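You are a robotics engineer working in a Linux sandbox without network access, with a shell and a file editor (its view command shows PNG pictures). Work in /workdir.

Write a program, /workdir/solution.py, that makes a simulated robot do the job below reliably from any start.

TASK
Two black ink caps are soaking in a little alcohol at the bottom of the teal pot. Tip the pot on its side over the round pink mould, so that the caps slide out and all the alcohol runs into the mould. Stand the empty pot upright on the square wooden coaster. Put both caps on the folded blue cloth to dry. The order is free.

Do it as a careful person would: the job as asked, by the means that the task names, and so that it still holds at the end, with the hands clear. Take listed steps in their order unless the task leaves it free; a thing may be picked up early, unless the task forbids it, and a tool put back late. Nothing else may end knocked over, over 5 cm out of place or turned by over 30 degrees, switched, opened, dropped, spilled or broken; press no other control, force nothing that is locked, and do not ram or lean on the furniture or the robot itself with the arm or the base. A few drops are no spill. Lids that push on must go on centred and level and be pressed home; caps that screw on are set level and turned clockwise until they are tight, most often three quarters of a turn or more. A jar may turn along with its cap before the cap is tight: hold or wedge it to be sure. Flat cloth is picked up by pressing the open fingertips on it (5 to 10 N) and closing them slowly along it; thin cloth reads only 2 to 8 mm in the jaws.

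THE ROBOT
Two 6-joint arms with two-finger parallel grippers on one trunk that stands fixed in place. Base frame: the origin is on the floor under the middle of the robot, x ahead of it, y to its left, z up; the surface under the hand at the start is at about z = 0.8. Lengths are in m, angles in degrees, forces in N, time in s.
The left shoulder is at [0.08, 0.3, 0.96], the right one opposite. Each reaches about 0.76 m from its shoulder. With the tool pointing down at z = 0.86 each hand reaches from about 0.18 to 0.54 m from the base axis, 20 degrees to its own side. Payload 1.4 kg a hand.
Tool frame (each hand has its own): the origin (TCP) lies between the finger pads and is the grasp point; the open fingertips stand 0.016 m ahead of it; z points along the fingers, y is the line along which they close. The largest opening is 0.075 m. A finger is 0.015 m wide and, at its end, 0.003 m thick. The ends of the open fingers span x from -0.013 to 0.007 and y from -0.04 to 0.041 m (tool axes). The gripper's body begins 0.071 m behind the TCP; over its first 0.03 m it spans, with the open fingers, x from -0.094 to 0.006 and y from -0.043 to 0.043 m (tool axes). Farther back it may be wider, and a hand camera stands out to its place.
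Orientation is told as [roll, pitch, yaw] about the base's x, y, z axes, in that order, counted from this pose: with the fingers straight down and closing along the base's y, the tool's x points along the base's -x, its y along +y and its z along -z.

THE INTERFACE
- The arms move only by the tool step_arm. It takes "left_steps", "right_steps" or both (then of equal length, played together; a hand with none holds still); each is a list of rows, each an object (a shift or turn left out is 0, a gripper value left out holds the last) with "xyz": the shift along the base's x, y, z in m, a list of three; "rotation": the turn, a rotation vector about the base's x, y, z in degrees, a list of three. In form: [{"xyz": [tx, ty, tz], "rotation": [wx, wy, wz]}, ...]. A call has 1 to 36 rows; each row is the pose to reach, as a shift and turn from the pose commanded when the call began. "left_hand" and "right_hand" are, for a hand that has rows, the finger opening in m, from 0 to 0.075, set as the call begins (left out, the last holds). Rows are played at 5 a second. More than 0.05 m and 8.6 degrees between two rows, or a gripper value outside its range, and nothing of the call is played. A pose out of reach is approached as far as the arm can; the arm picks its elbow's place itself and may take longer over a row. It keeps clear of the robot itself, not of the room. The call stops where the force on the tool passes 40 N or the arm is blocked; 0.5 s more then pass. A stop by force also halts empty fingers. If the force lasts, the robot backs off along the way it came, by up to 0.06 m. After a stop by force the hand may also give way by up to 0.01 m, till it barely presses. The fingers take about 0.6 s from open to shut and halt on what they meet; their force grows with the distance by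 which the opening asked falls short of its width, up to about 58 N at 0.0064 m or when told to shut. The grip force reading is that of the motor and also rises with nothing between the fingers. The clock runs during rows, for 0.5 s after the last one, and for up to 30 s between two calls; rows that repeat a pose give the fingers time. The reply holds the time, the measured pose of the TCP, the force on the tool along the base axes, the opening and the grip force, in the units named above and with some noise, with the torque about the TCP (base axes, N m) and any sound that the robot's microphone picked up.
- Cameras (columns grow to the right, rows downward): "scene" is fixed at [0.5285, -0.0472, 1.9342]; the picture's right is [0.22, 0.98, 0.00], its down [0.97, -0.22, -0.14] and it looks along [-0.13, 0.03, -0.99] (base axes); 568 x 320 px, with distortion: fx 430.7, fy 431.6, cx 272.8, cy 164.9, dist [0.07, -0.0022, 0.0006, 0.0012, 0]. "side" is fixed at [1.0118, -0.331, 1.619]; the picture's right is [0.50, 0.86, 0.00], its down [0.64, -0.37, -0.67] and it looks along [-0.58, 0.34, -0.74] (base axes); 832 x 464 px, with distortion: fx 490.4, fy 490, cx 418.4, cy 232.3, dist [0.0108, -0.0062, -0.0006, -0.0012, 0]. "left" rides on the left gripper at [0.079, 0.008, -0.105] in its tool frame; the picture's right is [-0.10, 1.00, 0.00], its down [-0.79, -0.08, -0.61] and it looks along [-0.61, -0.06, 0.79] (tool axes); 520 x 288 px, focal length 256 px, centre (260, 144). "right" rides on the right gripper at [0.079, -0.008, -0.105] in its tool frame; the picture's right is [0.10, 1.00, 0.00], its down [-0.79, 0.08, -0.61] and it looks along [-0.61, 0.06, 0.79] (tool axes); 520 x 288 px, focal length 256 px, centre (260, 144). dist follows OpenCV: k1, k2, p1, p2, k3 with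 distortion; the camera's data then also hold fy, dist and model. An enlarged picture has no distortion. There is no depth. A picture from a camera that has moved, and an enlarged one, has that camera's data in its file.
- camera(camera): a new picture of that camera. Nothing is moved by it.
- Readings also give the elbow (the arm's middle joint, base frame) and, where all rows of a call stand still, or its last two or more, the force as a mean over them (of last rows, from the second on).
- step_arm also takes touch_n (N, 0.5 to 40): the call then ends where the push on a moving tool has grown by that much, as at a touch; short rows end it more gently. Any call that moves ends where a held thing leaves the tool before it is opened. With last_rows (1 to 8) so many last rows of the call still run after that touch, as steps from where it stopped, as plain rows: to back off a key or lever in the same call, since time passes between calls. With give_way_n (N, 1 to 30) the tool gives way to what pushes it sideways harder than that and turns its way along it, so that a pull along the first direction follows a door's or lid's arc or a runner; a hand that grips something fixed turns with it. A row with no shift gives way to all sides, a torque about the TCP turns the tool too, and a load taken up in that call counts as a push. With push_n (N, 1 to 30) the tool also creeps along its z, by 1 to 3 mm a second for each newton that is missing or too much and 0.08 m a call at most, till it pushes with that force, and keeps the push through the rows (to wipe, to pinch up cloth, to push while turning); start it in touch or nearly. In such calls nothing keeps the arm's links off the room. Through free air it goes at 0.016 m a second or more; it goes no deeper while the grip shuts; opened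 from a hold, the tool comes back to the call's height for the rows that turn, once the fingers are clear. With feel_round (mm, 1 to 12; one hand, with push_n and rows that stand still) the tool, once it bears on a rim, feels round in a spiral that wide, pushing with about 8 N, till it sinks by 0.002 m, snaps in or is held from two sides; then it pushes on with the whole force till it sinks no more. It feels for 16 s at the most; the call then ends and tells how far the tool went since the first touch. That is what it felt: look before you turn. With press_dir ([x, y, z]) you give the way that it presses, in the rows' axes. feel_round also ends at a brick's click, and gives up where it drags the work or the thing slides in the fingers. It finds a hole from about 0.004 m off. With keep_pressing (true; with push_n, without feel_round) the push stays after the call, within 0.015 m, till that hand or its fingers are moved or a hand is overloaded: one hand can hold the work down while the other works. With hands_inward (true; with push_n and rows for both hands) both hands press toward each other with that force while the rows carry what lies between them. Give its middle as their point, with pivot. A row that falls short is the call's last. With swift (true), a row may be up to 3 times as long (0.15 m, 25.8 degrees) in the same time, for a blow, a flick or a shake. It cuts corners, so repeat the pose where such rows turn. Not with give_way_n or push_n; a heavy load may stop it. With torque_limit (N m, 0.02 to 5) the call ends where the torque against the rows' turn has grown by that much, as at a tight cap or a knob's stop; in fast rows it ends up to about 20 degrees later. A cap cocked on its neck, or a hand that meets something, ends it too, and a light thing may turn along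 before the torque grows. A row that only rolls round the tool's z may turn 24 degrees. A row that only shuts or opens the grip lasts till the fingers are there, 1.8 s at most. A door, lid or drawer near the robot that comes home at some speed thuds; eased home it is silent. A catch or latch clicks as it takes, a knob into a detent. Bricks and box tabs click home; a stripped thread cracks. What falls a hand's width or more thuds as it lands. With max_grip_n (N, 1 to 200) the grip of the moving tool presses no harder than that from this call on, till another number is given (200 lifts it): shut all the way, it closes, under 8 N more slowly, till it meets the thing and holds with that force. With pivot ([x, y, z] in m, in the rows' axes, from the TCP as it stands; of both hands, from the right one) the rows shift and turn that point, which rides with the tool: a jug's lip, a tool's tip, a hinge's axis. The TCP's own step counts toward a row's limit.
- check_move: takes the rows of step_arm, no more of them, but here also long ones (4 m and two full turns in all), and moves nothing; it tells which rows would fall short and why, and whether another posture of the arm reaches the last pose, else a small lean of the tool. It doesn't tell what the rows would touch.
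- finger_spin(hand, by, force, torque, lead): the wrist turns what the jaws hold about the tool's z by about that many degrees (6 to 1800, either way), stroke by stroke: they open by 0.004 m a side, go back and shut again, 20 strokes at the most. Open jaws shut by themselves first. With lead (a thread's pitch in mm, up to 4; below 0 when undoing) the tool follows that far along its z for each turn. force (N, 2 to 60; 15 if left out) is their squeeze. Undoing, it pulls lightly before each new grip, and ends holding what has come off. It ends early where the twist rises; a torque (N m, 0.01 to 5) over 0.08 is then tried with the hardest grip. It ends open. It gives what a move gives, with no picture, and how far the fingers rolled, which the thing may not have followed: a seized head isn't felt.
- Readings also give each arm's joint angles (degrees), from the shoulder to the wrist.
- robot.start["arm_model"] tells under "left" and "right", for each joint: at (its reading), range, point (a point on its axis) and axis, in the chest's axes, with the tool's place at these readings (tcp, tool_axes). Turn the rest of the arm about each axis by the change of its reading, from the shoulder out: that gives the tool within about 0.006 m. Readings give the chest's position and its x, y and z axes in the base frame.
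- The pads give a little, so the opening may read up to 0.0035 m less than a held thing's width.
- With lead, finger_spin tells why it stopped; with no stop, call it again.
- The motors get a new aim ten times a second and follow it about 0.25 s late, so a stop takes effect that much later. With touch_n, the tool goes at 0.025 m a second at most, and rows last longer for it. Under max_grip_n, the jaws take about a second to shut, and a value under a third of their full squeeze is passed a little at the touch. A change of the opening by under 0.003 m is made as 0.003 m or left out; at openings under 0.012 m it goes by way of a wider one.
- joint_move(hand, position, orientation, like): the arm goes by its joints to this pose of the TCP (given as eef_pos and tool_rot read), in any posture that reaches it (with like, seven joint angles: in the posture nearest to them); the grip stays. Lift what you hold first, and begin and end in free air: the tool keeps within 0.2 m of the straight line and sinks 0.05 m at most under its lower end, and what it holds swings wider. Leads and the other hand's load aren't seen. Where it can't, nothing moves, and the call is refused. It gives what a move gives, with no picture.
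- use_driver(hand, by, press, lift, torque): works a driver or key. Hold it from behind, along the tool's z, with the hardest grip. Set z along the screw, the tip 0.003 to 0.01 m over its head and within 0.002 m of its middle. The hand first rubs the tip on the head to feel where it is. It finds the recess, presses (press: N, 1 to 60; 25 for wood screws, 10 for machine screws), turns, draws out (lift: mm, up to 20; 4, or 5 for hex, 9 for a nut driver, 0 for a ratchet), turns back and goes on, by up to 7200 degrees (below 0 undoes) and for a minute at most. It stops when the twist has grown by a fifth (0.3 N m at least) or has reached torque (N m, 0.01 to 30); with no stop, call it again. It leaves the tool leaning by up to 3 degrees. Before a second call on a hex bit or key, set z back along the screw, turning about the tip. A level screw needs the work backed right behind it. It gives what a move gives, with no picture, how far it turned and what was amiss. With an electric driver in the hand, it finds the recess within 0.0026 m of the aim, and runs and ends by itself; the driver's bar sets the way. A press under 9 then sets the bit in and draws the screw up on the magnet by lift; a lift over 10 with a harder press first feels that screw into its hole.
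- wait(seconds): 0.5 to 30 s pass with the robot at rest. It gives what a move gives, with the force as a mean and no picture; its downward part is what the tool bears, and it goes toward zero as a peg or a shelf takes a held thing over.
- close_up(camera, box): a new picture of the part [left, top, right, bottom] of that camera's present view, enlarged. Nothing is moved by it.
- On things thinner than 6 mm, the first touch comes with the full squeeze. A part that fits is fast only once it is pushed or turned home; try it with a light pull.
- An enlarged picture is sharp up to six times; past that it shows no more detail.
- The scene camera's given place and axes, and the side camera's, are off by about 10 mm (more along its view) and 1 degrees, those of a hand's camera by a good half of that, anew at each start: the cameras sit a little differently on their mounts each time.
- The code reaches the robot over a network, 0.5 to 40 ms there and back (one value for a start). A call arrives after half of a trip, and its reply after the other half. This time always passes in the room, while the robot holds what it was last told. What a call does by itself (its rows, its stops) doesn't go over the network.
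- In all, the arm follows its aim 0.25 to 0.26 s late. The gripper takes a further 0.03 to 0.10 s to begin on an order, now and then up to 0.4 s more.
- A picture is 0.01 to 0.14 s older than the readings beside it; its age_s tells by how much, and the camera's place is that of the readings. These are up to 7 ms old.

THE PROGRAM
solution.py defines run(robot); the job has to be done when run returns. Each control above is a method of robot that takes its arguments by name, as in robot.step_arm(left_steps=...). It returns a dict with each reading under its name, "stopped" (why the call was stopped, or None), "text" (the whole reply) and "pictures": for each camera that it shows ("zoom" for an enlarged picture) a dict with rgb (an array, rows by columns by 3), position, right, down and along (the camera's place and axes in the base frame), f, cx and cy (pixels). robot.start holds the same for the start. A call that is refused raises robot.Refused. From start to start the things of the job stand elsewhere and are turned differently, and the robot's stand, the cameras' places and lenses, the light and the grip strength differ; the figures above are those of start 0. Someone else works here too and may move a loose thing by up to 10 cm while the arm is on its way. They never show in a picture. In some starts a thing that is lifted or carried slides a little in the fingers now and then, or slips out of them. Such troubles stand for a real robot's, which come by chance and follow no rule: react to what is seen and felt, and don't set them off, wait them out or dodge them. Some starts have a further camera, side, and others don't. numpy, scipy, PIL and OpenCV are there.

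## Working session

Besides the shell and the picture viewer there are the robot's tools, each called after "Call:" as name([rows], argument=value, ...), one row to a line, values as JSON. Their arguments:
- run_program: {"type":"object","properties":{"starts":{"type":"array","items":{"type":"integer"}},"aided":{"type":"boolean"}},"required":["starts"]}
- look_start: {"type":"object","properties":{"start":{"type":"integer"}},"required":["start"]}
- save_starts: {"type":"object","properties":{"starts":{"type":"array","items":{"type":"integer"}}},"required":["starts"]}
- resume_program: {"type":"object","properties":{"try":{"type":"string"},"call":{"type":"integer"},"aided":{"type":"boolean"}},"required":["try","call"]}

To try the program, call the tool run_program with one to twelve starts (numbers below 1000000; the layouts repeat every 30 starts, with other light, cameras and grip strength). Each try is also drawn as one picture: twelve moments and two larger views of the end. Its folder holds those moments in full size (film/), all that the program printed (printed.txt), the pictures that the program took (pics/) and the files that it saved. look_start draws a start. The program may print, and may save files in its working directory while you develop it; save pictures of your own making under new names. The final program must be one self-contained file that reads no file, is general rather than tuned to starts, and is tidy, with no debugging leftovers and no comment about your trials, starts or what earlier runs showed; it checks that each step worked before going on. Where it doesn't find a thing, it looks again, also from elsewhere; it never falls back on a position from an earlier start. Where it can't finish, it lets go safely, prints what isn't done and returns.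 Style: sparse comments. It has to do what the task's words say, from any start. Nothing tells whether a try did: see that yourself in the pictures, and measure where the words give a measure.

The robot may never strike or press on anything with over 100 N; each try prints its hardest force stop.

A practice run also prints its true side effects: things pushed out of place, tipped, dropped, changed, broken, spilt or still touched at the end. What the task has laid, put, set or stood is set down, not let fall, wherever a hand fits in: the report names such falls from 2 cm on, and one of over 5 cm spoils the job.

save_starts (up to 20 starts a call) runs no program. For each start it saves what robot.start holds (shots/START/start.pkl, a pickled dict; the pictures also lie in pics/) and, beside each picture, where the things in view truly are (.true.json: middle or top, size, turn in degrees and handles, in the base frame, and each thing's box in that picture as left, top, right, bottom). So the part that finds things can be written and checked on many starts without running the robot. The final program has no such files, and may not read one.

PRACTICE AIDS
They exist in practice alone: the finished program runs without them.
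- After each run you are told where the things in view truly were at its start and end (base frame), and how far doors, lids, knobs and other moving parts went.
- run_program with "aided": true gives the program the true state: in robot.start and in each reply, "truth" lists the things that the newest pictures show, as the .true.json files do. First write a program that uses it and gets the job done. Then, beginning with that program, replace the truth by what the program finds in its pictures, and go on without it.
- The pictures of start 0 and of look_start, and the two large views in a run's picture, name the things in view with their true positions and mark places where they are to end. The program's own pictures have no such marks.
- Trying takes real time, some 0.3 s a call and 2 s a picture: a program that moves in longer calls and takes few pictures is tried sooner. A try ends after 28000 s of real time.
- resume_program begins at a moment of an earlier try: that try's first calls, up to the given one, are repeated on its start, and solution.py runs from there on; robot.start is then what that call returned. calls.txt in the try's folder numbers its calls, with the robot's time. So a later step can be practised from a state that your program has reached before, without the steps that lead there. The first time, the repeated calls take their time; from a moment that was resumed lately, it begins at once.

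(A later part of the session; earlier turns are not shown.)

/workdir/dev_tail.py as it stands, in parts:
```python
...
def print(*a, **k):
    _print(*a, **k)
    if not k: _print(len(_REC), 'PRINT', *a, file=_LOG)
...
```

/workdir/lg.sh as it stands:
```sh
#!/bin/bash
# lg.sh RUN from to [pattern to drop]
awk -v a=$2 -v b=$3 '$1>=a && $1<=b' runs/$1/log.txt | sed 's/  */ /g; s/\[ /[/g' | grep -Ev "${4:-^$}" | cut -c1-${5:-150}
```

```bash
cd /workdir && cat > t16.py <<'E'
import pickle,sys,numpy as np
start,rec=pickle.load(open(f'runs/{sys.argv[1]}/rec.pkl','rb'))
a,b=int(sys.argv[2]),int(sys.argv[3])
last=None
for i,(n,k,o) in enumerate(rec,1):
    if a<=i<=b:
        caps=sorted([(t['centre'],t.get('tilt')) for t in o.get('truth') or [] if t['name']=='ink bottle cap' and t['centre'][2]<0.88])
        if caps!=last and caps: print(i,n,o.get('time_s'),o.get('left_eef_pos'),o.get('left_gripper_width'),caps)
        last=caps or last
E
python3 t16.py 011_start10 150 400 | cut -c1-220; cat runs/011_start10/printed.txt | tail -30 | cut -c1-400
```

```text
150 step_arm 237.6 [0.4145, 0.0272, 0.8256] 0.0352 [([0.391, 0.059, 0.813], 105), ([0.418, 0.034, 0.813], 105), ([0.561, -0.508, 0.873], 0), ([0.561, -0.451, 0.873], 0), ([0.563, -0.569, 0.873], 0), ([0.565, -0.396, 0.87
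152 step_arm 241.7 [0.4156, 0.0268, 0.8255] 0.024 [([0.391, 0.059, 0.813], 105), ([0.418, 0.035, 0.814], 103), ([0.561, -0.508, 0.873], 0), ([0.561, -0.451, 0.873], 0), ([0.563, -0.569, 0.873], 0), ([0.565, -0.396, 0.873
153 step_arm 243.2 [0.4136, 0.0287, 0.8303] 0.024 [([0.391, 0.059, 0.813], 105), ([0.416, 0.037, 0.819], 103), ([0.561, -0.508, 0.873], 0), ([0.561, -0.451, 0.873], 0), ([0.563, -0.569, 0.873], 0), ([0.565, -0.396, 0.873
154 step_arm 245.0 [0.4164, 0.0268, 0.8471] 0.024 [([0.391, 0.059, 0.813], 105), ([0.419, 0.035, 0.836], 103), ([0.561, -0.508, 0.873], 0), ([0.561, -0.451, 0.873], 0), ([0.563, -0.569, 0.873], 0), ([0.565, -0.396, 0.873
155 step_arm 246.5 [0.4164, 0.0262, 0.8607] 0.024 [([0.391, 0.059, 0.813], 105), ([0.419, 0.035, 0.849], 103), ([0.561, -0.508, 0.873], 0), ([0.561, -0.451, 0.873], 0), ([0.565, -0.396, 0.873], 0)]
156 step_arm 248.2 [0.4235, 0.0899, 0.8644] 0.024 [([0.391, 0.059, 0.813], 105), ([0.425, 0.097, 0.854], 103), ([0.561, -0.508, 0.873], 0), ([0.561, -0.451, 0.873], 0), ([0.565, -0.396, 0.873], 0)]
157 step_arm 250.0 [0.4282, 0.1575, 0.8585] 0.024 [([0.391, 0.059, 0.813], 105), ([0.429, 0.164, 0.849], 103), ([0.561, -0.508, 0.873], 0), ([0.561, -0.451, 0.873], 0), ([0.565, -0.396, 0.873], 0)]
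158 step_arm 251.7 [0.4326, 0.2241, 0.86] 0.024 [([0.391, 0.059, 0.813], 105), ([0.433, 0.23, 0.851], 103), ([0.561, -0.508, 0.873], 0), ([0.561, -0.451, 0.873], 0), ([0.565, -0.396, 0.873], 0)]
159 step_arm 253.5 [0.4396, 0.2886, 0.8611] 0.024 [([0.391, 0.059, 0.813], 105), ([0.439, 0.293, 0.852], 103), ([0.561, -0.508, 0.873], 0), ([0.561, -0.451, 0.873], 0), ([0.565, -0.396, 0.873], 0)]
163 step_arm 255.8 [0.4416, 0.2883, 0.8606] 0.012 [([0.391, 0.059, 0.813], 105), ([0.438, 0.28, 0.83], 105), ([0.561, -0.508, 0.873], 0), ([0.561, -0.451, 0.873], 0), ([0.565, -0.396, 0.873], 0)]
164 wait 257.3 [0.4417, 0.2879, 0.8607] 0.0008 [([0.391, 0.059, 0.813], 105), ([0.437, 0.279, 0.829], 105), ([0.561, -0.508, 0.873], 0), ([0.561, -0.451, 0.873], 0), ([0.565, -0.396, 0.873], 0)]
167 step_arm 262.5 [0.4379, 0.3006, 0.9029] 0.0008 [([0.391, 0.059, 0.813], 105), ([0.437, 0.279, 0.829], 105), ([0.561, -0.508, 0.873], 0), ([0.561, -0.451, 0.873], 0), ([0.563, -0.569, 0.873], 0), ([0.565, -0.396, 0.87
173 step_arm 278.6 [0.41, 0.0611, 0.9297] 0.0748 [([0.391, 0.059, 0.813], 105), ([0.437, 0.279, 0.829], 105), ([0.561, -0.508, 0.873], 0), ([0.561, -0.451, 0.873], 0), ([0.565, -0.396, 0.873], 0)]
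175 step_arm 284.1 [0.3922, 0.0332, 0.9205] 0.0748 [([0.391, 0.059, 0.813], 105), ([0.437, 0.279, 0.829], 105), ([0.561, -0.508, 0.873], 0), ([0.561, -0.451, 0.873], 0), ([0.563, -0.569, 0.873], 0), ([0.565, -0.396, 0.87
192 step_arm 311.0 [0.3922, 0.0511, 0.8214] 0.0108 [([0.389, 0.057, 0.815], 92), ([0.437, 0.279, 0.829], 105), ([0.561, -0.508, 0.873], 0), ([0.561, -0.451, 0.873], 0), ([0.563, -0.569, 0.873], 0), ([0.565, -0.396, 0.873
193 step_arm 312.6 [0.391, 0.0521, 0.8253] 0.0108 [([0.388, 0.058, 0.818], 93), ([0.437, 0.279, 0.829], 105), ([0.561, -0.508, 0.873], 0), ([0.561, -0.451, 0.873], 0), ([0.563, -0.569, 0.873], 0), ([0.565, -0.396, 0.873]
194 step_arm 314.3 [0.3914, 0.0519, 0.8409] 0.0108 [([0.388, 0.058, 0.833], 93), ([0.437, 0.279, 0.829], 105), ([0.561, -0.508, 0.873], 0), ([0.561, -0.451, 0.873], 0), ([0.563, -0.569, 0.873], 0), ([0.565, -0.396, 0.873
195 step_arm 315.9 [0.3933, 0.0512, 0.8567] 0.0108 [([0.39, 0.057, 0.849], 92), ([0.437, 0.279, 0.829], 105), ([0.561, -0.508, 0.873], 0), ([0.561, -0.451, 0.873], 0), ([0.563, -0.569, 0.873], 0), ([0.565, -0.396, 0.873]
196 step_arm 317.6 [0.4025, 0.1098, 0.8584] 0.0108 [([0.398, 0.113, 0.852], 92), ([0.437, 0.279, 0.829], 105), ([0.561, -0.508, 0.873], 0), ([0.561, -0.451, 0.873], 0), ([0.563, -0.569, 0.873], 0), ([0.565, -0.396, 0.873
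197 step_arm 319.3 [0.4185, 0.1719, 0.8561] 0.0108 [([0.413, 0.174, 0.85], 92), ([0.437, 0.279, 0.829], 105), ([0.561, -0.508, 0.873], 0), ([0.561, -0.451, 0.873], 0), ([0.565, -0.396, 0.873], 0)]
198 step_arm 321.1 [0.4297, 0.2331, 0.8556] 0.0108 [([0.425, 0.234, 0.85], 92), ([0.437, 0.279, 0.829], 105), ([0.561, -0.508, 0.873], 0), ([0.561, -0.451, 0.873], 0), ([0.565, -0.396, 0.873], 0)]
199 step_arm 322.8 [0.4374, 0.2898, 0.8582] 0.0108 [([0.432, 0.289, 0.853], 91), ([0.445, 0.31, 0.829], 105), ([0.561, -0.508, 0.873], 0), ([0.561, -0.451, 0.873], 0), ([0.565, -0.396, 0.873], 0)]
200 step_arm 324.0 [0.4426, 0.2925, 0.8595] 0.0108 [([0.438, 0.291, 0.854], 91), ([0.445, 0.313, 0.83], 105), ([0.561, -0.508, 0.873], 0), ([0.561, -0.451, 0.873], 0), ([0.565, -0.396, 0.873], 0)]
201 step_arm 325.1 [0.4427, 0.2927, 0.8591] 0.0108 [([0.438, 0.292, 0.854], 91), ([0.445, 0.313, 0.829], 105), ([0.561, -0.508, 0.873], 0), ([0.561, -0.451, 0.873], 0), ([0.565, -0.396, 0.873], 0)]
202 step_arm 326.2 [0.4419, 0.2928, 0.8583] 0.0108 [([0.437, 0.291, 0.853], 91), ([0.445, 0.313, 0.829], 105), ([0.561, -0.508, 0.873], 0), ([0.561, -0.451, 0.873], 0), ([0.565, -0.396, 0.873], 0)]
203 step_arm 327.5 [0.44, 0.2933, 0.8532] 0.0108 [([0.435, 0.292, 0.848], 92), ([0.446, 0.317, 0.829], 105), ([0.561, -0.508, 0.873], 0), ([0.561, -0.451, 0.873], 0), ([0.565, -0.396, 0.873], 0)]
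205 camera None None None [([0.435, 0.292, 0.847], 92), ([0.447, 0.317, 0.829], 105), ([0.561, -0.508, 0.873], 0), ([0.561, -0.451, 0.873], 0), ([0.565, -0.396, 0.873], 0)]
206 camera None None None [([0.434, 0.292, 0.846], 92), ([0.447, 0.318, 0.829], 105), ([0.561, -0.508, 0.873], 0), ([0.561, -0.451, 0.873], 0), ([0.565, -0.396, 0.873], 0)]
207 step_arm 329.8 [0.4403, 0.294, 0.8439] 0.0108 [([0.435, 0.293, 0.839], 92), ([0.448, 0.32, 0.829], 105), ([0.561, -0.508, 0.873], 0), ([0.561, -0.451, 0.873], 0), ([0.565, -0.396, 0.873], 0)]
208 step_arm 331.0 [0.4397, 0.2939, 0.8399] 0.0108 [([0.435, 0.293, 0.835], 92), ([0.448, 0.32, 0.829], 105), ([0.561, -0.508, 0.873], 0), ([0.561, -0.451, 0.873], 0), ([0.565, -0.396, 0.873], 0)]
209 step_arm 332.1 [0.4411, 0.2937, 0.8396] 0.0108 [([0.436, 0.293, 0.834], 92), ([0.448, 0.32, 0.829], 105), ([0.561, -0.508, 0.873], 0), ([0.561, -0.451, 0.873], 0), ([0.565, -0.396, 0.873], 0)]
210 step_arm 333.2 [0.4404, 0.2934, 0.8362] 0.0108 [([0.436, 0.293, 0.831], 92), ([0.448, 0.32, 0.829], 105), ([0.561, -0.508, 0.873], 0), ([0.561, -0.451, 0.873], 0), ([0.565, -0.396, 0.873], 0)]
211 step_arm 335.6 [0.4402, 0.2933, 0.8361] 0.0248 [([0.438, 0.292, 0.829], 105), ([0.508, 0.34, 0.809], 105), ([0.561, -0.508, 0.873], 0), ([0.561, -0.451, 0.873], 0), ([0.565, -0.396, 0.873], 0)]
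216 step_arm 346.5 [0.3749, 0.311, 0.9764] 0.0752 [([0.438, 0.292, 0.829], 105), ([0.508, 0.34, 0.809], 105), ([0.561, -0.508, 0.873], 0), ([0.561, -0.451, 0.873], 0), ([0.563, -0.569, 0.873], 0), ([0.565, -0.396, 0.873]
220 step_arm 361.1 [0.4108, 0.0597, 0.9244] 0.0752 [([0.438, 0.292, 0.829], 105), ([0.508, 0.34, 0.809], 105), ([0.561, -0.508, 0.873], 0), ([0.561, -0.451, 0.873], 0), ([0.565, -0.396, 0.873], 0)]
222 step_arm 366.5 [0.3914, 0.0339, 0.9202] 0.0752 [([0.438, 0.292, 0.829], 105), ([0.508, 0.34, 0.809], 105), ([0.561, -0.508, 0.873], 0), ([0.561, -0.451, 0.873], 0), ([0.563, -0.569, 0.873], 0), ([0.565, -0.396, 0.873
232 step_arm 400.1 [0.4904, 0.3534, 0.9244] 0.0752 [([0.438, 0.292, 0.829], 105), ([0.508, 0.34, 0.809], 105), ([0.561, -0.508, 0.873], 0), ([0.561, -0.451, 0.873], 0), ([0.565, -0.396, 0.873], 0)]
236 step_arm 413.4 [0.513, 0.3354, 0.8706] 0.0752 [([0.438, 0.292, 0.829], 105), ([0.508, 0.34, 0.809], 105), ([0.561, -0.451, 0.873], 0)]
254 step_arm 444.6 [0.2896, 0.4464, 0.9846] 0.0752 [([0.438, 0.292, 0.829], 105), ([0.508, 0.34, 0.809], 105), ([0.561, -0.508, 0.873], 0), ([0.561, -0.451, 0.873], 0), ([0.563, -0.569, 0.873], 0), ([0.565, -0.396, 0.873
257 step_arm 451.6 [0.4086, 0.0588, 0.9249] 0.0752 [([0.438, 0.292, 0.829], 105), ([0.508, 0.34, 0.809], 105), ([0.561, -0.508, 0.873], 0), ([0.561, -0.451, 0.873], 0), ([0.565, -0.396, 0.873], 0)]
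259 step_arm 457.5 [0.3897, 0.035, 0.9189] 0.0752 [([0.438, 0.292, 0.829], 105), ([0.508, 0.34, 0.809], 105), ([0.561, -0.508, 0.873], 0), ([0.561, -0.451, 0.873], 0), ([0.563, -0.569, 0.873], 0), ([0.565, -0.396, 0.873]
267 step_arm 484.7 [0.4344, 0.3209, 0.9928] 0.0752 [([0.438, 0.292, 0.829], 105), ([0.508, 0.34, 0.809], 105), ([0.561, -0.508, 0.873], 0), ([0.561, -0.451, 0.873], 0), ([0.565, -0.396, 0.873], 0)]
273 step_arm 506.7 [0.5152, 0.3353, 0.8753] 0.0752 [([0.438, 0.292, 0.829], 105), ([0.508, 0.34, 0.809], 105), ([0.561, -0.451, 0.873], 0)]
294 step_arm 541.6 [0.2894, 0.445, 0.9829] 0.0752 [([0.438, 0.292, 0.829], 105), ([0.508, 0.34, 0.809], 105), ([0.561, -0.508, 0.873], 0), ([0.561, -0.451, 0.873], 0), ([0.563, -0.569, 0.873], 0), ([0.565, -0.396, 0.873]
297 step_arm 548.8 [0.4089, 0.061, 0.9275] 0.0752 [([0.438, 0.292, 0.829], 105), ([0.508, 0.34, 0.809], 105), ([0.561, -0.508, 0.873], 0), ([0.561, -0.451, 0.873], 0), ([0.565, -0.396, 0.873], 0)]
299 step_arm 554.7 [0.3895, 0.0346, 0.9177] 0.0752 [([0.438, 0.292, 0.829], 105), ([0.508, 0.34, 0.809], 105), ([0.561, -0.508, 0.873], 0), ([0.561, -0.451, 0.873], 0), ([0.563, -0.569, 0.873], 0), ([0.565, -0.396, 0.873
307 step_arm 581.0 [0.4374, 0.3163, 0.9922] 0.0752 [([0.438, 0.292, 0.829], 105), ([0.508, 0.34, 0.809], 105), ([0.561, -0.508, 0.873], 0), ([0.561, -0.451, 0.873], 0), ([0.565, -0.396, 0.873], 0)]
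313 step_arm 604.7 [0.5128, 0.3363, 0.8714] 0.0752 [([0.438, 0.292, 0.829], 105), ([0.508, 0.34, 0.809], 105), ([0.561, -0.451, 0.873], 0)]
338 step_arm 645.9 [0.2903, 0.4461, 0.9867] 0.0752 [([0.438, 0.292, 0.829], 105), ([0.508, 0.34, 0.809], 105), ([0.561, -0.508, 0.873], 0), ([0.561, -0.451, 0.873], 0), ([0.563, -0.569, 0.873], 0), ([0.565, -0.396, 0.873
341 step_arm 652.8 [0.4098, 0.0592, 0.9259] 0.0752 [([0.438, 0.292, 0.829], 105), ([0.508, 0.34, 0.809], 105), ([0.561, -0.508, 0.873], 0), ([0.561, -0.451, 0.873], 0), ([0.565, -0.396, 0.873], 0)]
343 step_arm 658.3 [0.3887, 0.0342, 0.9175] 0.0752 [([0.438, 0.292, 0.829], 105), ([0.508, 0.34, 0.809], 105), ([0.561, -0.508, 0.873], 0), ([0.561, -0.451, 0.873], 0), ([0.563, -0.569, 0.873], 0), ([0.565, -0.396, 0.873
351 step_arm 682.0 [0.4367, 0.3168, 0.9919] 0.0752 [([0.438, 0.292, 0.829], 105), ([0.508, 0.34, 0.809], 105), ([0.561, -0.508, 0.873], 0), ([0.561, -0.451, 0.873], 0), ([0.565, -0.396, 0.873], 0)]
357 step_arm 703.6 [0.5158, 0.3366, 0.8739] 0.0752 [([0.438, 0.292, 0.829], 105), ([0.508, 0.34, 0.809], 105), ([0.561, -0.451, 0.873], 0)]
374 step_arm 728.5 [0.5208, 0.3366, 0.8131] 0.0008 [([0.438, 0.292, 0.829], 105), ([0.508, 0.43, 0.809], 105), ([0.561, -0.451, 0.873], 0)]
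377 step_arm 733.7 [0.5016, 0.3326, 0.8166] 0.0008 [([0.438, 0.292, 0.829], 105), ([0.508, 0.43, 0.809], 105), ([0.561, -0.508, 0.873], 0), ([0.561, -0.451, 0.873], 0)]
378 step_arm 736.7 [0.5108, 0.3331, 0.84] 0.0008 [([0.438, 0.292, 0.829], 105), ([0.508, 0.43, 0.809], 105), ([0.561, -0.451, 0.873], 0)]
382 step_arm 747.8 [0.2926, 0.4482, 0.9866] 0.0748 [([0.438, 0.292, 0.829], 105), ([0.508, 0.43, 0.809], 105), ([0.561, -0.508, 0.873], 0), ([0.561, -0.451, 0.873], 0), ([0.563, -0.569, 0.873], 0), ([0.565, -0.396, 0.873
385 step_arm 754.9 [0.4077, 0.0576, 0.9251] 0.0748 [([0.438, 0.292, 0.829], 105), ([0.508, 0.43, 0.809], 105), ([0.561, -0.508, 0.873], 0), ([0.561, -0.451, 0.873], 0), ([0.565, -0.396, 0.873], 0)]
387 step_arm 760.4 [0.3907, 0.0369, 0.919] 0.0748 [([0.438, 0.292, 0.829], 105), ([0.508, 0.43, 0.809], 105), ([0.561, -0.508, 0.873], 0), ([0.561, -0.451, 0.873], 0), ([0.563, -0.569, 0.873], 0), ([0.565, -0.396, 0.873]
395 step_arm 785.1 [0.4412, 0.3154, 0.993] 0.0748 [([0.438, 0.292, 0.829], 105), ([0.508, 0.43, 0.809], 105), ([0.561, -0.508, 0.873], 0), ([0.561, -0.451, 0.873], 0), ([0.565, -0.396, 0.873], 0)]
Setback: the left arm was stopped: stopped in row 4 (left hand): the held thing left the tool; the commanded pose is now the measured one.
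Setback: the left arm was stopped: stopped in row 4 (left hand): the arm was blocked (hand on something outside); the commanded pose is now the measured one.
Setback: the left arm was stopped: stopped in row 4 (left hand): the arm was blocked (hand on something outside); the commanded pose is now the measured one.
Setback: the left arm was stopped: stopped in row 3 (left hand): the arm was blocked (hand on something outside); the commanded pose is now the measured one.
Setback: the fingers missed the cap.
Done.
```

View /workdir/runs/011_start10/film.png

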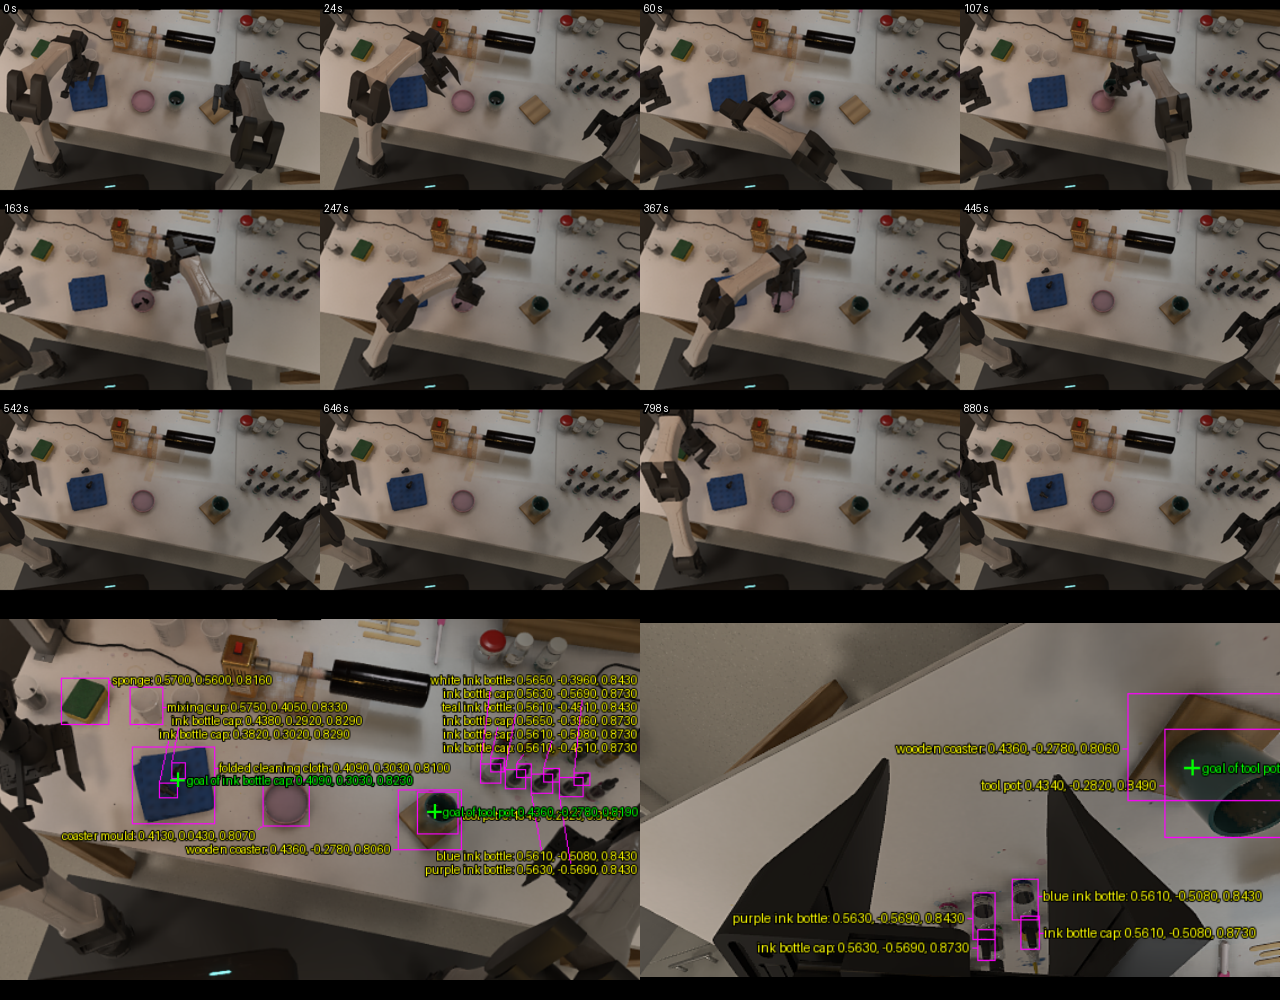

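```bash
cd /workdir && sed -i "s/t\['centre'\]\[2\]<0.88/t['centre'][2]<0.868/" t16.py && ./lg.sh 011_start4 136 188 'look|quality' 200 | grep -v "^$" | head -80; python3 t16.py 011_start4 145 190 | cut -c1-200
```

```text
136 mv l 1 [396.1 47.5 854.3] err [-0.4 -0.1 -1. ] 0.1 q [-38 39 80 54 -3 20] w 35.1 F [0.0, -0.2, 1.9]
137 mv l 1 [395.5 46.6 846.2] err [-1.8 1. -1.4] 0.9 q [-38 41 80 53 -3 19] w 35.1 F [-3.1, 3.1, -1.2]
138 mv l 1 [397.6 44.7 845.9] err [0.4 -0.9 -1.7] 0.3 q [-38 40 80 52 -3 19] w 35.1 F [2.5, -0.8, -0.1]
139 mv l 1 [397.7 45.2 845.7] err [0.4 -0.4 -1.9] 0.3 q [-38 40 80 52 -3 19] w 35.1 F [3.0, -1.4, 0.8]
140 mv l 1 [396.2 46.5 844.2] err [-1.1 0.9 -3.4] 0.2 q [-38 40 81 52 -3 19] w 35.1 F [4.7, -2.7, 0.2]
141 mv l 1 [395.4 47.3 844.6] err [-1.9 1.7 -3. ] 0.5 q [-38 40 80 52 -3 19] w 35.1 F [-0.7, 1.3, -1.4]
142 mv l 1 [396.3 46.6 844.5] err [0.2 0.2 4.1] 0.1 q [-38 40 80 52 -3 19] w 35.1 F [-1.7, 1.1, -1.0]
143 mv l 1 [400. 43.1 844. ] err [3.2 -2.5 7.7] 1.2 q [-38 40 80 51 -3 19] w 35.1 F [-1.9, 1.9, 1.3]
144 mv l 1 [398.7 43.7 832.8] err [1.1 -0.9 0.7] 0.5 q [-38 41 81 50 -3 19] w 35.1 F [0.6, -0.9, 1.2]
145 mv l 1 [398.2 44.1 827.7] err [-0.1 0.4 -0.3] 0.3 q [-38 42 82 49 -2 19] w 35.1 F [-1.0, 0.9, 1.1]
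146 mv l 1 [398.1 43.9 822.7] err [-0.9 1.1 -1.1] 0.5 q [-38 43 81 49 -2 19] w 35.1 F [-2.4, 0.5, 0.0]
147 mv l 1 [398. 43.7 822.3] err [-1. 0.9 -1.5] 0.4 q [-38 43 81 49 -3 19] w 35.1 F [-3.7, 3.2, -0.1]
148 mv l 1 [399.6 42.3 822.5] err [0.5 -0.6 -1.3] 0.1 q [-38 43 81 48 -3 19] w 35.1 F [-1.5, 0.5, -0.3]
149 mv l 1 [399.5 42.2 822.5] err [0.4 -0.7 -1.3] 0.1 q [-38 43 81 48 -3 19] w 35.1 F [-0.9, 1.7, -1.0]
150 mv l 1 [397.8 43.6 822.9] err [-1.2 0.8 -0.9] 0.4 q [-38 43 81 49 -3 19] w 35.1 F [-2.2, 1.9, -0.8]
151 mv l 6 [397.9 43.7 823. ] err [0.1 0.1 0.1] 0.0 q [-38 43 81 49 -3 19] w 21.6 F [-2.8, 1.3, 0.7]
151 grip True 21.6 9.6
151 == cap lay 231.0
152 mv l 1 [396.7 45.5 828.2] err [-1.2 1.8 -6.1] 0.9 q [-38 43 80 51 -3 19] w 21.6 F [1.5, -1.8, -1.5]
153 STOPPED stopped in row 6 (left hand): the held thing left the tool; the commanded pose is now the measured one
153 PRINT Setback: something slipped out of the left hand.
153 == recover
155 mv l 1 [394.7 47.3 851. ] err [-2.9 2.3 -8.2] 1.2 q [-38 41 78 55 -3 19] w 0.0 F [-0.1, 0.0, -1.6]
156 mv l 1 [397.2 45.7 874.3] err [0.7 -1. 0.2] 0.1 q [-38 39 76 58 -3 19] w 0.0 F [0.5, 0.1, -2.8]
157 mv l 1 [395.3 48. 888.6] err [-0. -0.4 -0.4] 0.1 q [-38 37 75 61 -3 19] w 0.0 F [0.8, 0.2, -1.5]
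158 mv l 6 [396. 48. 892.8] err [0.7 -0. 4.1] 0.5 q [-38 37 75 61 -3 19] w 74.8 F [-0.8, 0.3, -1.3]
159 mv l 6 [396. 48. 892.9] err [-0. 0. 0.1] 0.0 q [-38 37 75 61 -3 19] w 74.8 F [-1.1, 0.4, -1.7]
160 mv l 10 [283.8 450. 982.8] err [3.8 -0. 2.8] 1.1 q [33 8 95 76 0 4] w 74.8 F [3.0, 1.8, 0.4]
163 mv l 10 [384.3 66.3 928.5] err [-1.7 -1.6 8.2] 1.1 q [-43 37 68 77 5 56] w 74.8 F [0.2, 0.1, 1.2]
165 mv l 14 [380.4 62.3 910.9] err [-1.3 0.5 -9.5] 0.7 q [-29 38 72 74 -6 -58] w 74.8 F [4.4, -3.1, 0.8]
166 caps mould ['[363, 56, 814, 88, 105] true 105 d [0.8 -1. 0.6]', '[396, 40, 814, 128, 93] true 105 d [0.8 -3.5 0.6]'] of [[0.395, 0.044, 0.813], [0.362, 0.057, 0.813]]
166 == cap take 264.2
166 pick cost 3.9 room 6.3 w 0.011 [-43. 37. 91. 52. 1. 54.] zrow [0.02, 0.0, -1.0]
166 pick cost 6.5 room 4.0 w 0.011 [-37. 49. 71. 61. -0. -7.] zrow [0.02, 0.0, -1.0]
167 mv l 14 [365.4 63.7 883.3] err [2.2 -1.9 10.1] 1.0 q [-43 34 83 63 0 54] w 74.8 F [0.9, -0.4, 0.9]
168 mv l 1 [362.1 67.1 871.3] err [-1.1 1.6 -1.9] 0.6 q [-43 34 86 62 1 54] w 74.8 F [0.0, 0.3, 1.0]
169 hover [362, 55, 814, 86, 105] true 105 d [0.3 -1.5 0.6]
169 pick cost 3.9 room 5.9 w 0.011 [-43. 38. 91. 52. 1. 51.] zrow [0.02, 0.0, -1.0]
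170 mv l 6 [361.6 67.8 868.7] err [-0.5 0.3 -2.1] 0.2 q [-43 34 86 61 1 54] w 24.0 F [0.9, -0.3, 1.2]
171 mv l 1 [363.3 66.3 862.6] err [1.2 -0.7 1. ] 0.6 q [-43 34 87 59 1 54] w 24.0 F [-1.2, 0.8, 0.9]
172 mv l 1 [362.6 66.3 855.7] err [0. 0. 1.4] 0.2 q [-43 35 87 58 1 52] w 24.0 F [-0.2, -0.2, 1.2]
173 mv l 1 [362.7 65. 846.7] err [-0.3 -0.5 -0.4] 0.2 q [-43 36 88 57 1 51] w 24.0 F [-0.2, 0.2, 0.6]
174 mv l 1 [362.8 65.2 841.5] err [0. 0. -0.5] 0.3 q [-43 36 89 56 1 51] w 24.0 F [0.3, -0.6, 1.2]
175 mv l 1 [362.7 64.9 838.1] err [-0.1 -0.4 0.8] 0.2 q [-43 37 89 55 1 51] w 24.0 F [0.5, 0.4, 0.8]
176 mv l 1 [362.2 65.9 830.9] err [-0.7 0.3 -1.7] 0.4 q [-43 37 90 54 1 51] w 24.0 F [-1.9, 2.1, 0.6]
177 mv l 1 [362.8 65.7 827.9] err [-0.2 -0.1 0. ] 0.2 q [-43 37 90 53 1 51] w 24.0 F [-0.2, 0.4, 1.0]
178 mv l 1 [363.7 64.9 825.1] err [0.6 -1.1 1.9] 0.4 q [-43 38 91 52 1 51] w 24.0 F [-0.8, -0.8, 1.8]
179 mv l 1 [363.5 66.5 821.9] err [0.4 0.6 -1.3] 0.3 q [-43 38 91 52 1 51] w 24.0 F [-2.0, 1.2, 0.7]
180 mv l 1 [363.1 66.2 821.8] err [0. 0.3 -1.4] 0.4 q [-43 38 91 52 1 51] w 24.0 F [-0.7, 1.0, 0.5]
181 mv l 1 [362.4 66.7 822.3] err [-0.7 0.8 -0.9] 0.5 q [-43 38 90 52 1 51] w 24.0 F [-0.6, 1.0, 0.2]
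182 mv l 1 [362.5 66.8 822.3] err [-0.5 0.9 -0.9] 0.4 q [-43 38 90 52 1 51] w 24.0 F [-0.4, 0.4, -0.3]
183 mv l 6 [361.7 66.8 823. ] err [-0.8 0. 0.7] 0.4 q [-43 38 90 53 0 51] w 16.5 F [2.1, -2.0, -0.3]
183 grip True 16.5 10.7
183 == cap lay 295.1
184 mv l 1 [359.5 69.1 825.2] err [-2.2 2.3 -9. ] 0.8 q [-43 38 90 54 0 51] w 16.5 F [0.2, 0.1, -2.9]
185 STOPPED stopped in row 3 (left hand): the held thing left the tool; the commanded pose is now the measured one
185 PRINT Setback: something slipped out of the left hand.
185 == recover
187 mv l 1 [359.3 68.9 847.2] err [-2.3 2.3 -6.7] 1.0 q [-43 36 87 58 1 51] w 0.0 F [0.5, -0.3, -1.6]
188 mv l 1 [362. 66.5 868.2] err [0.2 0.2 -0.7] 0.2 q [-43 35 85 62 1 51] w 0.0 F [0.2, -0.3, -2.2]
145 step_arm 222.4 [0.3962, 0.0493, 0.8282] 0.0351 [([0.363, 0.057, 0.813], 105), ([0.396, 0.051, 0.813], 105)]
151 step_arm 231.0 [0.3959, 0.0489, 0.8235] 0.0216 [([0.362, 0.057, 0.813], 105), ([0.395, 0.048, 0.814], 105)]
152 step_arm 232.5 [0.3947, 0.0507, 0.8288] 0.0216 [([0.362, 0.057, 0.813], 105), ([0.394, 0.049, 0.819], 104)]
153 step_arm 234.6 [0.3965, 0.0485, 0.8449] 0.0 [([0.362, 0.057, 0.813], 105), ([0.395, 0.044, 0.813], 105)]
181 step_arm 291.3 [0.3606, 0.0722, 0.8239] 0.024 [([0.361, 0.057, 0.813], 105), ([0.395, 0.044, 0.813], 105)]
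183 step_arm 295.1 [0.3599, 0.0723, 0.8246] 0.0165 [([0.359, 0.055, 0.813], 105), ([0.395, 0.044, 0.813], 105)]
184 step_arm 296.6 [0.3577, 0.0746, 0.8269] 0.0165 [([0.356, 0.057, 0.815], 104), ([0.395, 0.044, 0.813], 105)]
185 step_arm 298.2 [0.3597, 0.0725, 0.8404] 0.0 [([0.359, 0.055, 0.813], 105), ([0.395, 0.044, 0.813], 105)]
```

```bash
cd /workdir && cat > t17.py <<'E'
import pickle,sys,glob,numpy as np
rows=[]
for d in sorted(glob.glob('runs/01[01]_*')):
    start,rec=pickle.load(open(d+'/rec.pkl','rb'))
    last=dict(start)
    for i,(n,k,o) in enumerate(rec,1):
        if n=='step_arm':
            h='left' if 'left_steps' in k else 'right'
            cmd=np.array(k[h+'_steps'][-1]['xyz']); got=np.array(o[h+'_eef_pos'])-last[h+'_eef_pos']
            L=np.linalg.norm(cmd)
            dF=np.array(o[h+'_wrist_force'])-last[h+'_wrist_force']
            if 0.004<L<0.03: rows.append((d[5:],i,L*1000,got@cmd/L*1000,-dF@cmd/L,-np.array(o[h+'_wrist_force'])@cmd/L,cmd[2]/L,o[h+'_gripper_width']))
        if 'left_eef_pos' in o: last=o
rows.sort(key=lambda r:r[3]-r[2])
for r in rows[:45]: print(r[0],r[1],*[round(float(x),1) for x in r[2:7]],r[7])
print(len(rows))
E
python3 t17.py
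```

```text
010_start0 619 28.3 -0.0 -1.2 -0.2 0.0 0.0751
010_start0 660 28.0 0.1 0.6 0.1 0.0 0.0747
010_start0 461 28.0 0.0 0.3 0.8 0.1 0.0751
010_start0 500 28.2 0.2 0.2 1.3 0.0 0.0751
010_start0 699 28.0 0.1 0.3 0.6 0.1 0.0751
010_start0 738 27.9 0.0 -0.1 4.2 0.1 0.0747
010_start0 539 28.0 0.1 0.6 2.3 0.1 0.0751
010_start0 421 27.8 -0.0 -0.1 1.5 0.1 0.0747
010_start0 778 27.8 0.1 0.8 1.9 0.1 0.0747
010_start0 579 28.0 0.6 -1.6 0.8 0.0 0.0747
010_start0 51 30.0 3.1 5.4 4.2 1.0 0.0677
010_start2 51 29.6 3.0 6.9 5.5 1.0 0.0672
011_start10 377 29.0 2.6 11.0 -2.4 1.0 0.0008
011_start9 50 29.4 3.1 6.5 4.6 1.0 0.0662
011_start8 52 29.2 3.1 6.0 4.7 1.0 0.0675
011_start6 52 29.3 3.3 4.7 4.2 1.0 0.0672
010_start3 51 28.9 3.0 6.2 5.4 1.0 0.0672
011_start5 52 29.7 3.9 5.8 5.1 1.0 0.0673
011_start4 52 28.9 3.3 6.7 5.3 1.0 0.0667
011_start7 51 28.9 3.3 6.3 4.9 1.0 0.0675
011_start11 50 29.1 3.6 5.5 4.6 1.0 0.0676
010_start1 51 27.9 3.5 6.2 4.9 1.0 0.0663
010_start0 690 23.7 -0.0 -0.5 -0.9 0.2 0.0751
010_start0 691 23.7 0.0 3.1 2.2 0.2 0.0751
010_start0 689 23.7 0.0 -0.3 -0.5 0.2 0.0751
010_start0 692 23.7 0.0 -0.6 1.6 0.2 0.0751
010_start0 688 22.9 -0.6 2.7 -0.1 0.1 0.0751
010_start0 695 23.4 0.0 -0.2 2.3 0.1 0.0751
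010_start0 694 23.5 0.1 0.9 2.5 0.2 0.0751
010_start0 610 23.2 0.0 -0.3 0.6 -0.1 0.0751
010_start0 611 23.2 0.0 0.6 1.3 -0.1 0.0751
010_start0 612 23.2 0.0 0.2 1.5 -0.1 0.0751
010_start0 609 23.2 -0.0 -1.1 0.9 -0.1 0.0751
010_start0 608 23.3 0.0 2.4 2.0 -0.1 0.0751
010_start0 212 25.4 2.2 8.3 -20.8 1.0 0.0259
010_start0 615 23.2 0.0 -0.3 1.0 -0.1 0.0751
010_start0 616 23.2 0.0 -0.1 1.0 -0.1 0.0751
010_start0 617 23.2 0.0 0.6 1.5 -0.1 0.0751
010_start0 614 23.2 0.0 -0.2 1.3 -0.1 0.0751
010_start0 727 23.1 -0.0 -1.9 5.5 -0.1 0.0747
010_start0 489 23.0 -0.0 0.7 4.4 -0.1 0.0751
010_start0 528 22.6 -0.1 -3.5 4.8 -0.1 0.0751
010_start0 568 22.7 -0.0 -0.5 3.5 -0.1 0.0747
010_start0 495 22.3 -0.4 3.5 5.1 -0.1 0.0751
010_start0 529 22.7 0.1 0.5 5.2 -0.1 0.0751
1531
```

```bash
cd /workdir && cat > t18.py <<'E'
import pickle,sys,numpy as np
# when did the things move
for d in sys.argv[1:]:
    start,rec=pickle.load(open(f'runs/{d}/rec.pkl','rb'))
    last={}
    print('#',d)
    for i,(n,k,o) in enumerate(rec,1):
        for t in o.get('truth') or []:
            if t['name'] in ('ink bottle cap','tool pot','mixing cup'): continue
            c=np.array(t['centre'])
            if t['name'] in last and np.linalg.norm(c-last[t['name']])>0.0015 and np.linalg.norm(c-last[t['name']])<0.11: print(i,n,t['name'],last[t['name']],'->',c,o.get('left_eef_pos'),o.get('left_gripper_width'))
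            if t['name'] not in last or np.linalg.norm(c-last[t['name']])>0.0015: last[t['name']]=c
E
python3 t18.py 011_start4 011_start7 011_start8 011_start10 011_start11 010_start1 010_start2 010_start3 | cut -c1-170; ./lg.sh 011_start4 125 136 'look|quality| mv ' 200
```

```text
# 011_start4
214 step_arm coaster mould [0.385 0.065 0.807] -> [0.383 0.063 0.807] [0.3913, 0.0525, 0.8233] 0.0346
216 step_arm coaster mould [0.383 0.063 0.807] -> [0.381 0.064 0.807] [0.3796, 0.0509, 0.8227] 0.0205
217 step_arm coaster mould [0.381 0.064 0.807] -> [0.373 0.066 0.807] [0.364, 0.0567, 0.8279] 0.0205
# 011_start7
174 step_arm folded cleaning cloth [0.459 0.399 0.81 ] -> [0.461 0.399 0.81 ] [0.4913, 0.4018, 0.8388] 0.0207
175 step_arm folded cleaning cloth [0.461 0.399 0.81 ] -> [0.463 0.4   0.81 ] [0.4963, 0.4042, 0.8377] 0.0207
# 011_start8
206 step_arm coaster mould [0.439 0.124 0.807] -> [0.437 0.124 0.807] [0.4106, 0.1277, 0.8423] 0.0108
# 011_start10
199 step_arm folded cleaning cloth [0.406 0.297 0.81 ] -> [0.408 0.301 0.81 ] [0.4374, 0.2898, 0.8582] 0.0108
203 step_arm folded cleaning cloth [0.408 0.301 0.81 ] -> [0.409 0.303 0.81 ] [0.44, 0.2933, 0.8532] 0.0108
# 011_start11
# 010_start1
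# 010_start2
# 010_start3
130 caps mould ['[396, 49, 814, 116, 103] true 105 d [0.5 -2. 0.6]', '[363, 56, 814, 88, 105] true 105 d [-0. -1.5 0.6]'] of [[0.396, 0.051, 0.813], [0.363, 0.057, 0.813]]
130 == cap take 196.7
130 pick cost 0.9 room 5.4 w 0.0214 [-38. 42. 82. 48. -3. 22.] zrow [-0.14, 0.0, -0.99]
130 pick cost 3.6 room 7.2 w 0.011 [-43. 39. 90. 53. 1. 47.] zrow [0.02, 0.0, -1.0]
133 hover [397, 48, 814, 116, 103] true 105 d [1. -3. 0.6]
133 pick cost 1.2 room 5.2 w 0.0214 [-38. 42. 81. 49. -3. 19.] zrow [-0.14, 0.0, -0.99]
```

```bash
cd /workdir && ./lg.sh 011_start4 196 221 'look|quality' 150; echo; ./lg.sh 011_start7 166 180 'look|quality' 150; python3 t16.py 011_start7 166 180 | cut -c1-150
```

```text
197 mv l 14 [380.7 63.8 912.2] err [-0.5 1.6 -8.2] 0.8 q [-29 38 71 75 -6 -58] w 74.8 F [4.2, -2.3, 0.2]
198 caps mould ['[359, 54, 812, 100, 105] true 105 d [0.5 -0.7 -1.4]', '[395, 42, 814, 124, 105] true 105 d [0.5 -1.7 0.6]'] of [[0.395, 0.044, 0.813]
198 == cap take 330.2
198 pick cost 7.8 room 4.6 w 0.034 [-37. 33. 97. 46. 7. -59.] zrow [-0.14, 0.0, -0.99]
198 pick cost 4.2 room 4.7 w 0.0214 [-34. 21. 128. -11. -13. 14.] zrow [-0.69, 0.0, -0.72]
199 mv l 10 [376.5 70.7 867.1] err [3.3 0.2 7.8] 0.5 q [-31 8 132 -3 -15 15] w 74.8 F [-0.2, -0.1, 2.5]
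200 mv l 1 [372.4 71.3 857.5] err [-0.8 0.8 -1.8] 0.4 q [-32 9 133 -4 -15 15] w 74.8 F [-0.7, 1.4, 1.1]
201 hover [390, 48, 814, 124, 105] true 105 d [-4.5 3.8 0.6]
201 pick cost 15.0 room 2.0 w 0.0214 [-33. 20. 129. -11. -16. 17.] zrow [-0.69, 0.0, -0.72]
202 mv l 6 [373.4 71.3 858.5] err [0.2 0.3 0. ] 0.2 q [-32 9 133 -4 -15 15] w 34.8 F [-1.0, 0.7, 0.6]
203 mv l 1 [373.9 70. 851. ] err [-1.8 1.6 -1.6] 0.6 q [-32 11 133 -6 -15 16] w 34.8 F [-1.9, 1.0, 1.7]
204 mv l 1 [376. 65.7 845.1] err [-2. 0.3 -1.5] 0.5 q [-32 13 132 -6 -15 17] w 34.8 F [-2.3, 2.0, 0.7]
205 mv l 1 [379.7 61.9 840.5] err [-0.6 -0.6 -0.1] 0.4 q [-32 14 132 -7 -17 18] w 34.8 F [-3.1, 2.6, 0.3]
206 mv l 1 [383.5 58.3 839.8] err [1.8 -1. 2.7] 0.8 q [-32 15 131 -9 -17 18] w 34.8 F [-3.3, 1.5, 1.1]
207 mv l 1 [386. 55.4 835.2] err [2.3 -1.3 1.6] 0.6 q [-32 17 131 -9 -16 18] w 34.8 F [0.0, 1.2, 1.2]
208 mv l 1 [387.7 54. 832.2] err [2. 0. 2.] 0.6 q [-32 17 130 -10 -16 18] w 34.8 F [-0.9, 1.8, 2.4]
209 mv l 1 [391. 50.2 829.4] err [3.3 -1.2 2.6] 0.7 q [-33 19 130 -11 -16 17] w 34.8 F [-3.0, 3.2, 2.3]
210 mv l 1 [395.5 48.8 828.1] err [5.8 0. 4.7] 1.6 q [-33 19 129 -12 -15 17] w 34.8 F [-0.1, 3.7, 3.2]
211 mv l 1 [396.1 48.2 826.9] err [6.4 -0.6 3.5] 1.4 q [-33 20 129 -12 -15 17] w 34.8 F [-1.3, 2.3, 3.9]
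212 mv l 1 [394.8 47.5 826.8] err [5.1 -1.3 3.5] 1.2 q [-33 20 129 -12 -15 17] w 34.8 F [1.7, 2.4, 4.0]
213 mv l 1 [394.2 47.6 825.9] err [4.4 -1.2 2.6] 1.0 q [-33 20 129 -11 -15 17] w 34.6 F [0.2, 2.5, 3.9]
214 mv l 1 [393.7 47.7 825.4] err [4. -1.1 2. ] 0.8 q [-33 20 129 -11 -15 17] w 34.6 F [1.5, 2.6, 5.8]
215 mv l 6 [386.9 43.1 824.1] err [-6.7 -4.6 -1.3] 1.9 q [-33 20 129 -11 -17 16] w 20.5 F [1.2, 0.2, 4.5]
215 grip True 20.5 9.5
215 == cap lay 360.7
216 mv l 1 [382. 46.1 824.6] err [-4.9 3. -10.7] 1.3 q [-33 19 129 -9 -17 16] w 20.5 F [3.4, -1.0, 0.0]
217 mv l 1 [366.5 51.9 829.6] err [-20.4 8.8 -17. ] 5.5 q [-34 17 128 -2 -17 16] w 20.5 F [2.7, -2.2, -4.0]
218 mv l 1 [381.5 43.9 853.8] err [-5.4 0.8 -4. ] 1.4 q [-33 15 127 -2 -17 16] w 20.5 F [0.1, -1.1, -2.4]
219 mv l 1 [385.4 43.2 857.1] err [-1.5 0.1 -0.8] 0.4 q [-33 15 126 -3 -17 16] w 20.5 F [-0.4, 0.0, -2.6]
220 mv l 1 [390.7 107.2 864.3] err [5.7 -3.8 7. ] 1.5 q [-26 7 136 -6 -14 14] w 20.5 F [3.9, -2.2, -0.1]
221 mv l 1 [384.7 179. 857.6] err [0.1 0.2 0.1] 0.3 q [-16 0 144 -7 -12 11] w 20.5 F [3.3, -1.0, -1.3]

166 mv l 1 [486.6 412.4 856.2] err [-0.4 -0.8 -0.3] 0.3 q [15 36 85 43 2 -8] w 21.0 F [-4.4, -0.6, -1.0]
170 mv l 1 [487.1 412.5 852.6] err [0.3 -0.1 2.3] 0.2 q [15 37 85 43 2 -8] w 21.0 F [-2.3, -0.2, 1.3]
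171 mv l 1 [490.1 414. 848. ] err [3.2 1.1 3.7] 0.4 q [15 37 85 41 2 -8] w 21.0 F [-2.2, -0.3, 2.4]
172 mv l 1 [486.3 411.7 842.8] err [-0.7 -1.5 4.3] 0.3 q [15 37 87 40 2 -8] w 20.7 F [2.8, 1.0, 5.5]
173 mv l 1 [485.7 412.5 841.1] err [-1.4 -0.7 2.6] 0.3 q [15 37 87 40 2 -8] w 20.7 F [-0.9, -0.3, 5.9]
174 mv l 1 [485.6 412.3 837. ] err [-1.5 -0.9 -1.5] 0.4 q [15 37 87 40 2 -8] w 20.7 F [-4.0, -1.0, 4.5]
175 mv l 1 [490.5 414.8 835.8] err [3.5 1.6 -2.7] 0.7 q [15 38 87 38 2 -7] w 20.7 F [-0.8, -0.5, 3.9]
176 mv l 1 [490.4 414.9 836. ] err [3.4 1.7 -2.5] 0.7 q [15 38 87 38 2 -7] w 20.7 F [1.3, 0.7, 2.5]
177 mv l 6 [489.3 414.6 835.6] err [-1.1 -0.3 -0.4] 0.3 q [15 38 87 39 3 -8] w 34.7 F [-1.1, -1.0, 1.3]
178 mv l 1 [482. 412.4 838. ] err [-3.4 -0.5 -12. ] 1.6 q [15 37 87 41 2 -7] w 34.7 F [4.3, 1.0, -0.5]
179 mv l 1 [477.3 410.7 860.8] err [-4. -0.4 -3.5] 0.7 q [15 34 87 43 3 -8] w 34.7 F [0.7, -0.3, -1.8]
180 mv l 1 [477.6 410.6 877.7] err [0.3 1.2 -1. ] 0.2 q [15 32 86 45 3 -8] w 34.7 F [0.9, 0.4, -1.9]
166 step_arm 254.4 [0.4923, 0.4019, 0.858] 0.021 [([0.482, 0.079, 0.814], 106), ([0.502, 0.404, 0.845], 146)]
170 step_arm 256.4 [0.4928, 0.402, 0.8544] 0.021 [([0.482, 0.079, 0.814], 106), ([0.502, 0.404, 0.842], 146)]
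171 step_arm 257.7 [0.4958, 0.4034, 0.8499] 0.021 [([0.482, 0.079, 0.814], 106), ([0.505, 0.405, 0.837], 145)]
172 step_arm 259.2 [0.492, 0.4012, 0.8446] 0.0207 [([0.482, 0.079, 0.814], 106), ([0.502, 0.404, 0.835], 130)]
173 step_arm 260.4 [0.4914, 0.402, 0.8429] 0.0207 [([0.482, 0.079, 0.814], 106), ([0.502, 0.404, 0.834], 126)]
174 step_arm 261.5 [0.4913, 0.4018, 0.8388] 0.0207 [([0.482, 0.079, 0.814], 106), ([0.502, 0.404, 0.832], 115)]
175 step_arm 262.6 [0.4963, 0.4042, 0.8377] 0.0207 [([0.482, 0.079, 0.814], 106), ([0.507, 0.406, 0.831], 112)]
176 step_arm 263.8 [0.4962, 0.4043, 0.8379] 0.0207 [([0.482, 0.079, 0.814], 106), ([0.507, 0.407, 0.831], 112)]
177 step_arm 266.1 [0.4951, 0.404, 0.8375] 0.0347 [([0.482, 0.079, 0.814], 106), ([0.506, 0.409, 0.829], 105)]
```

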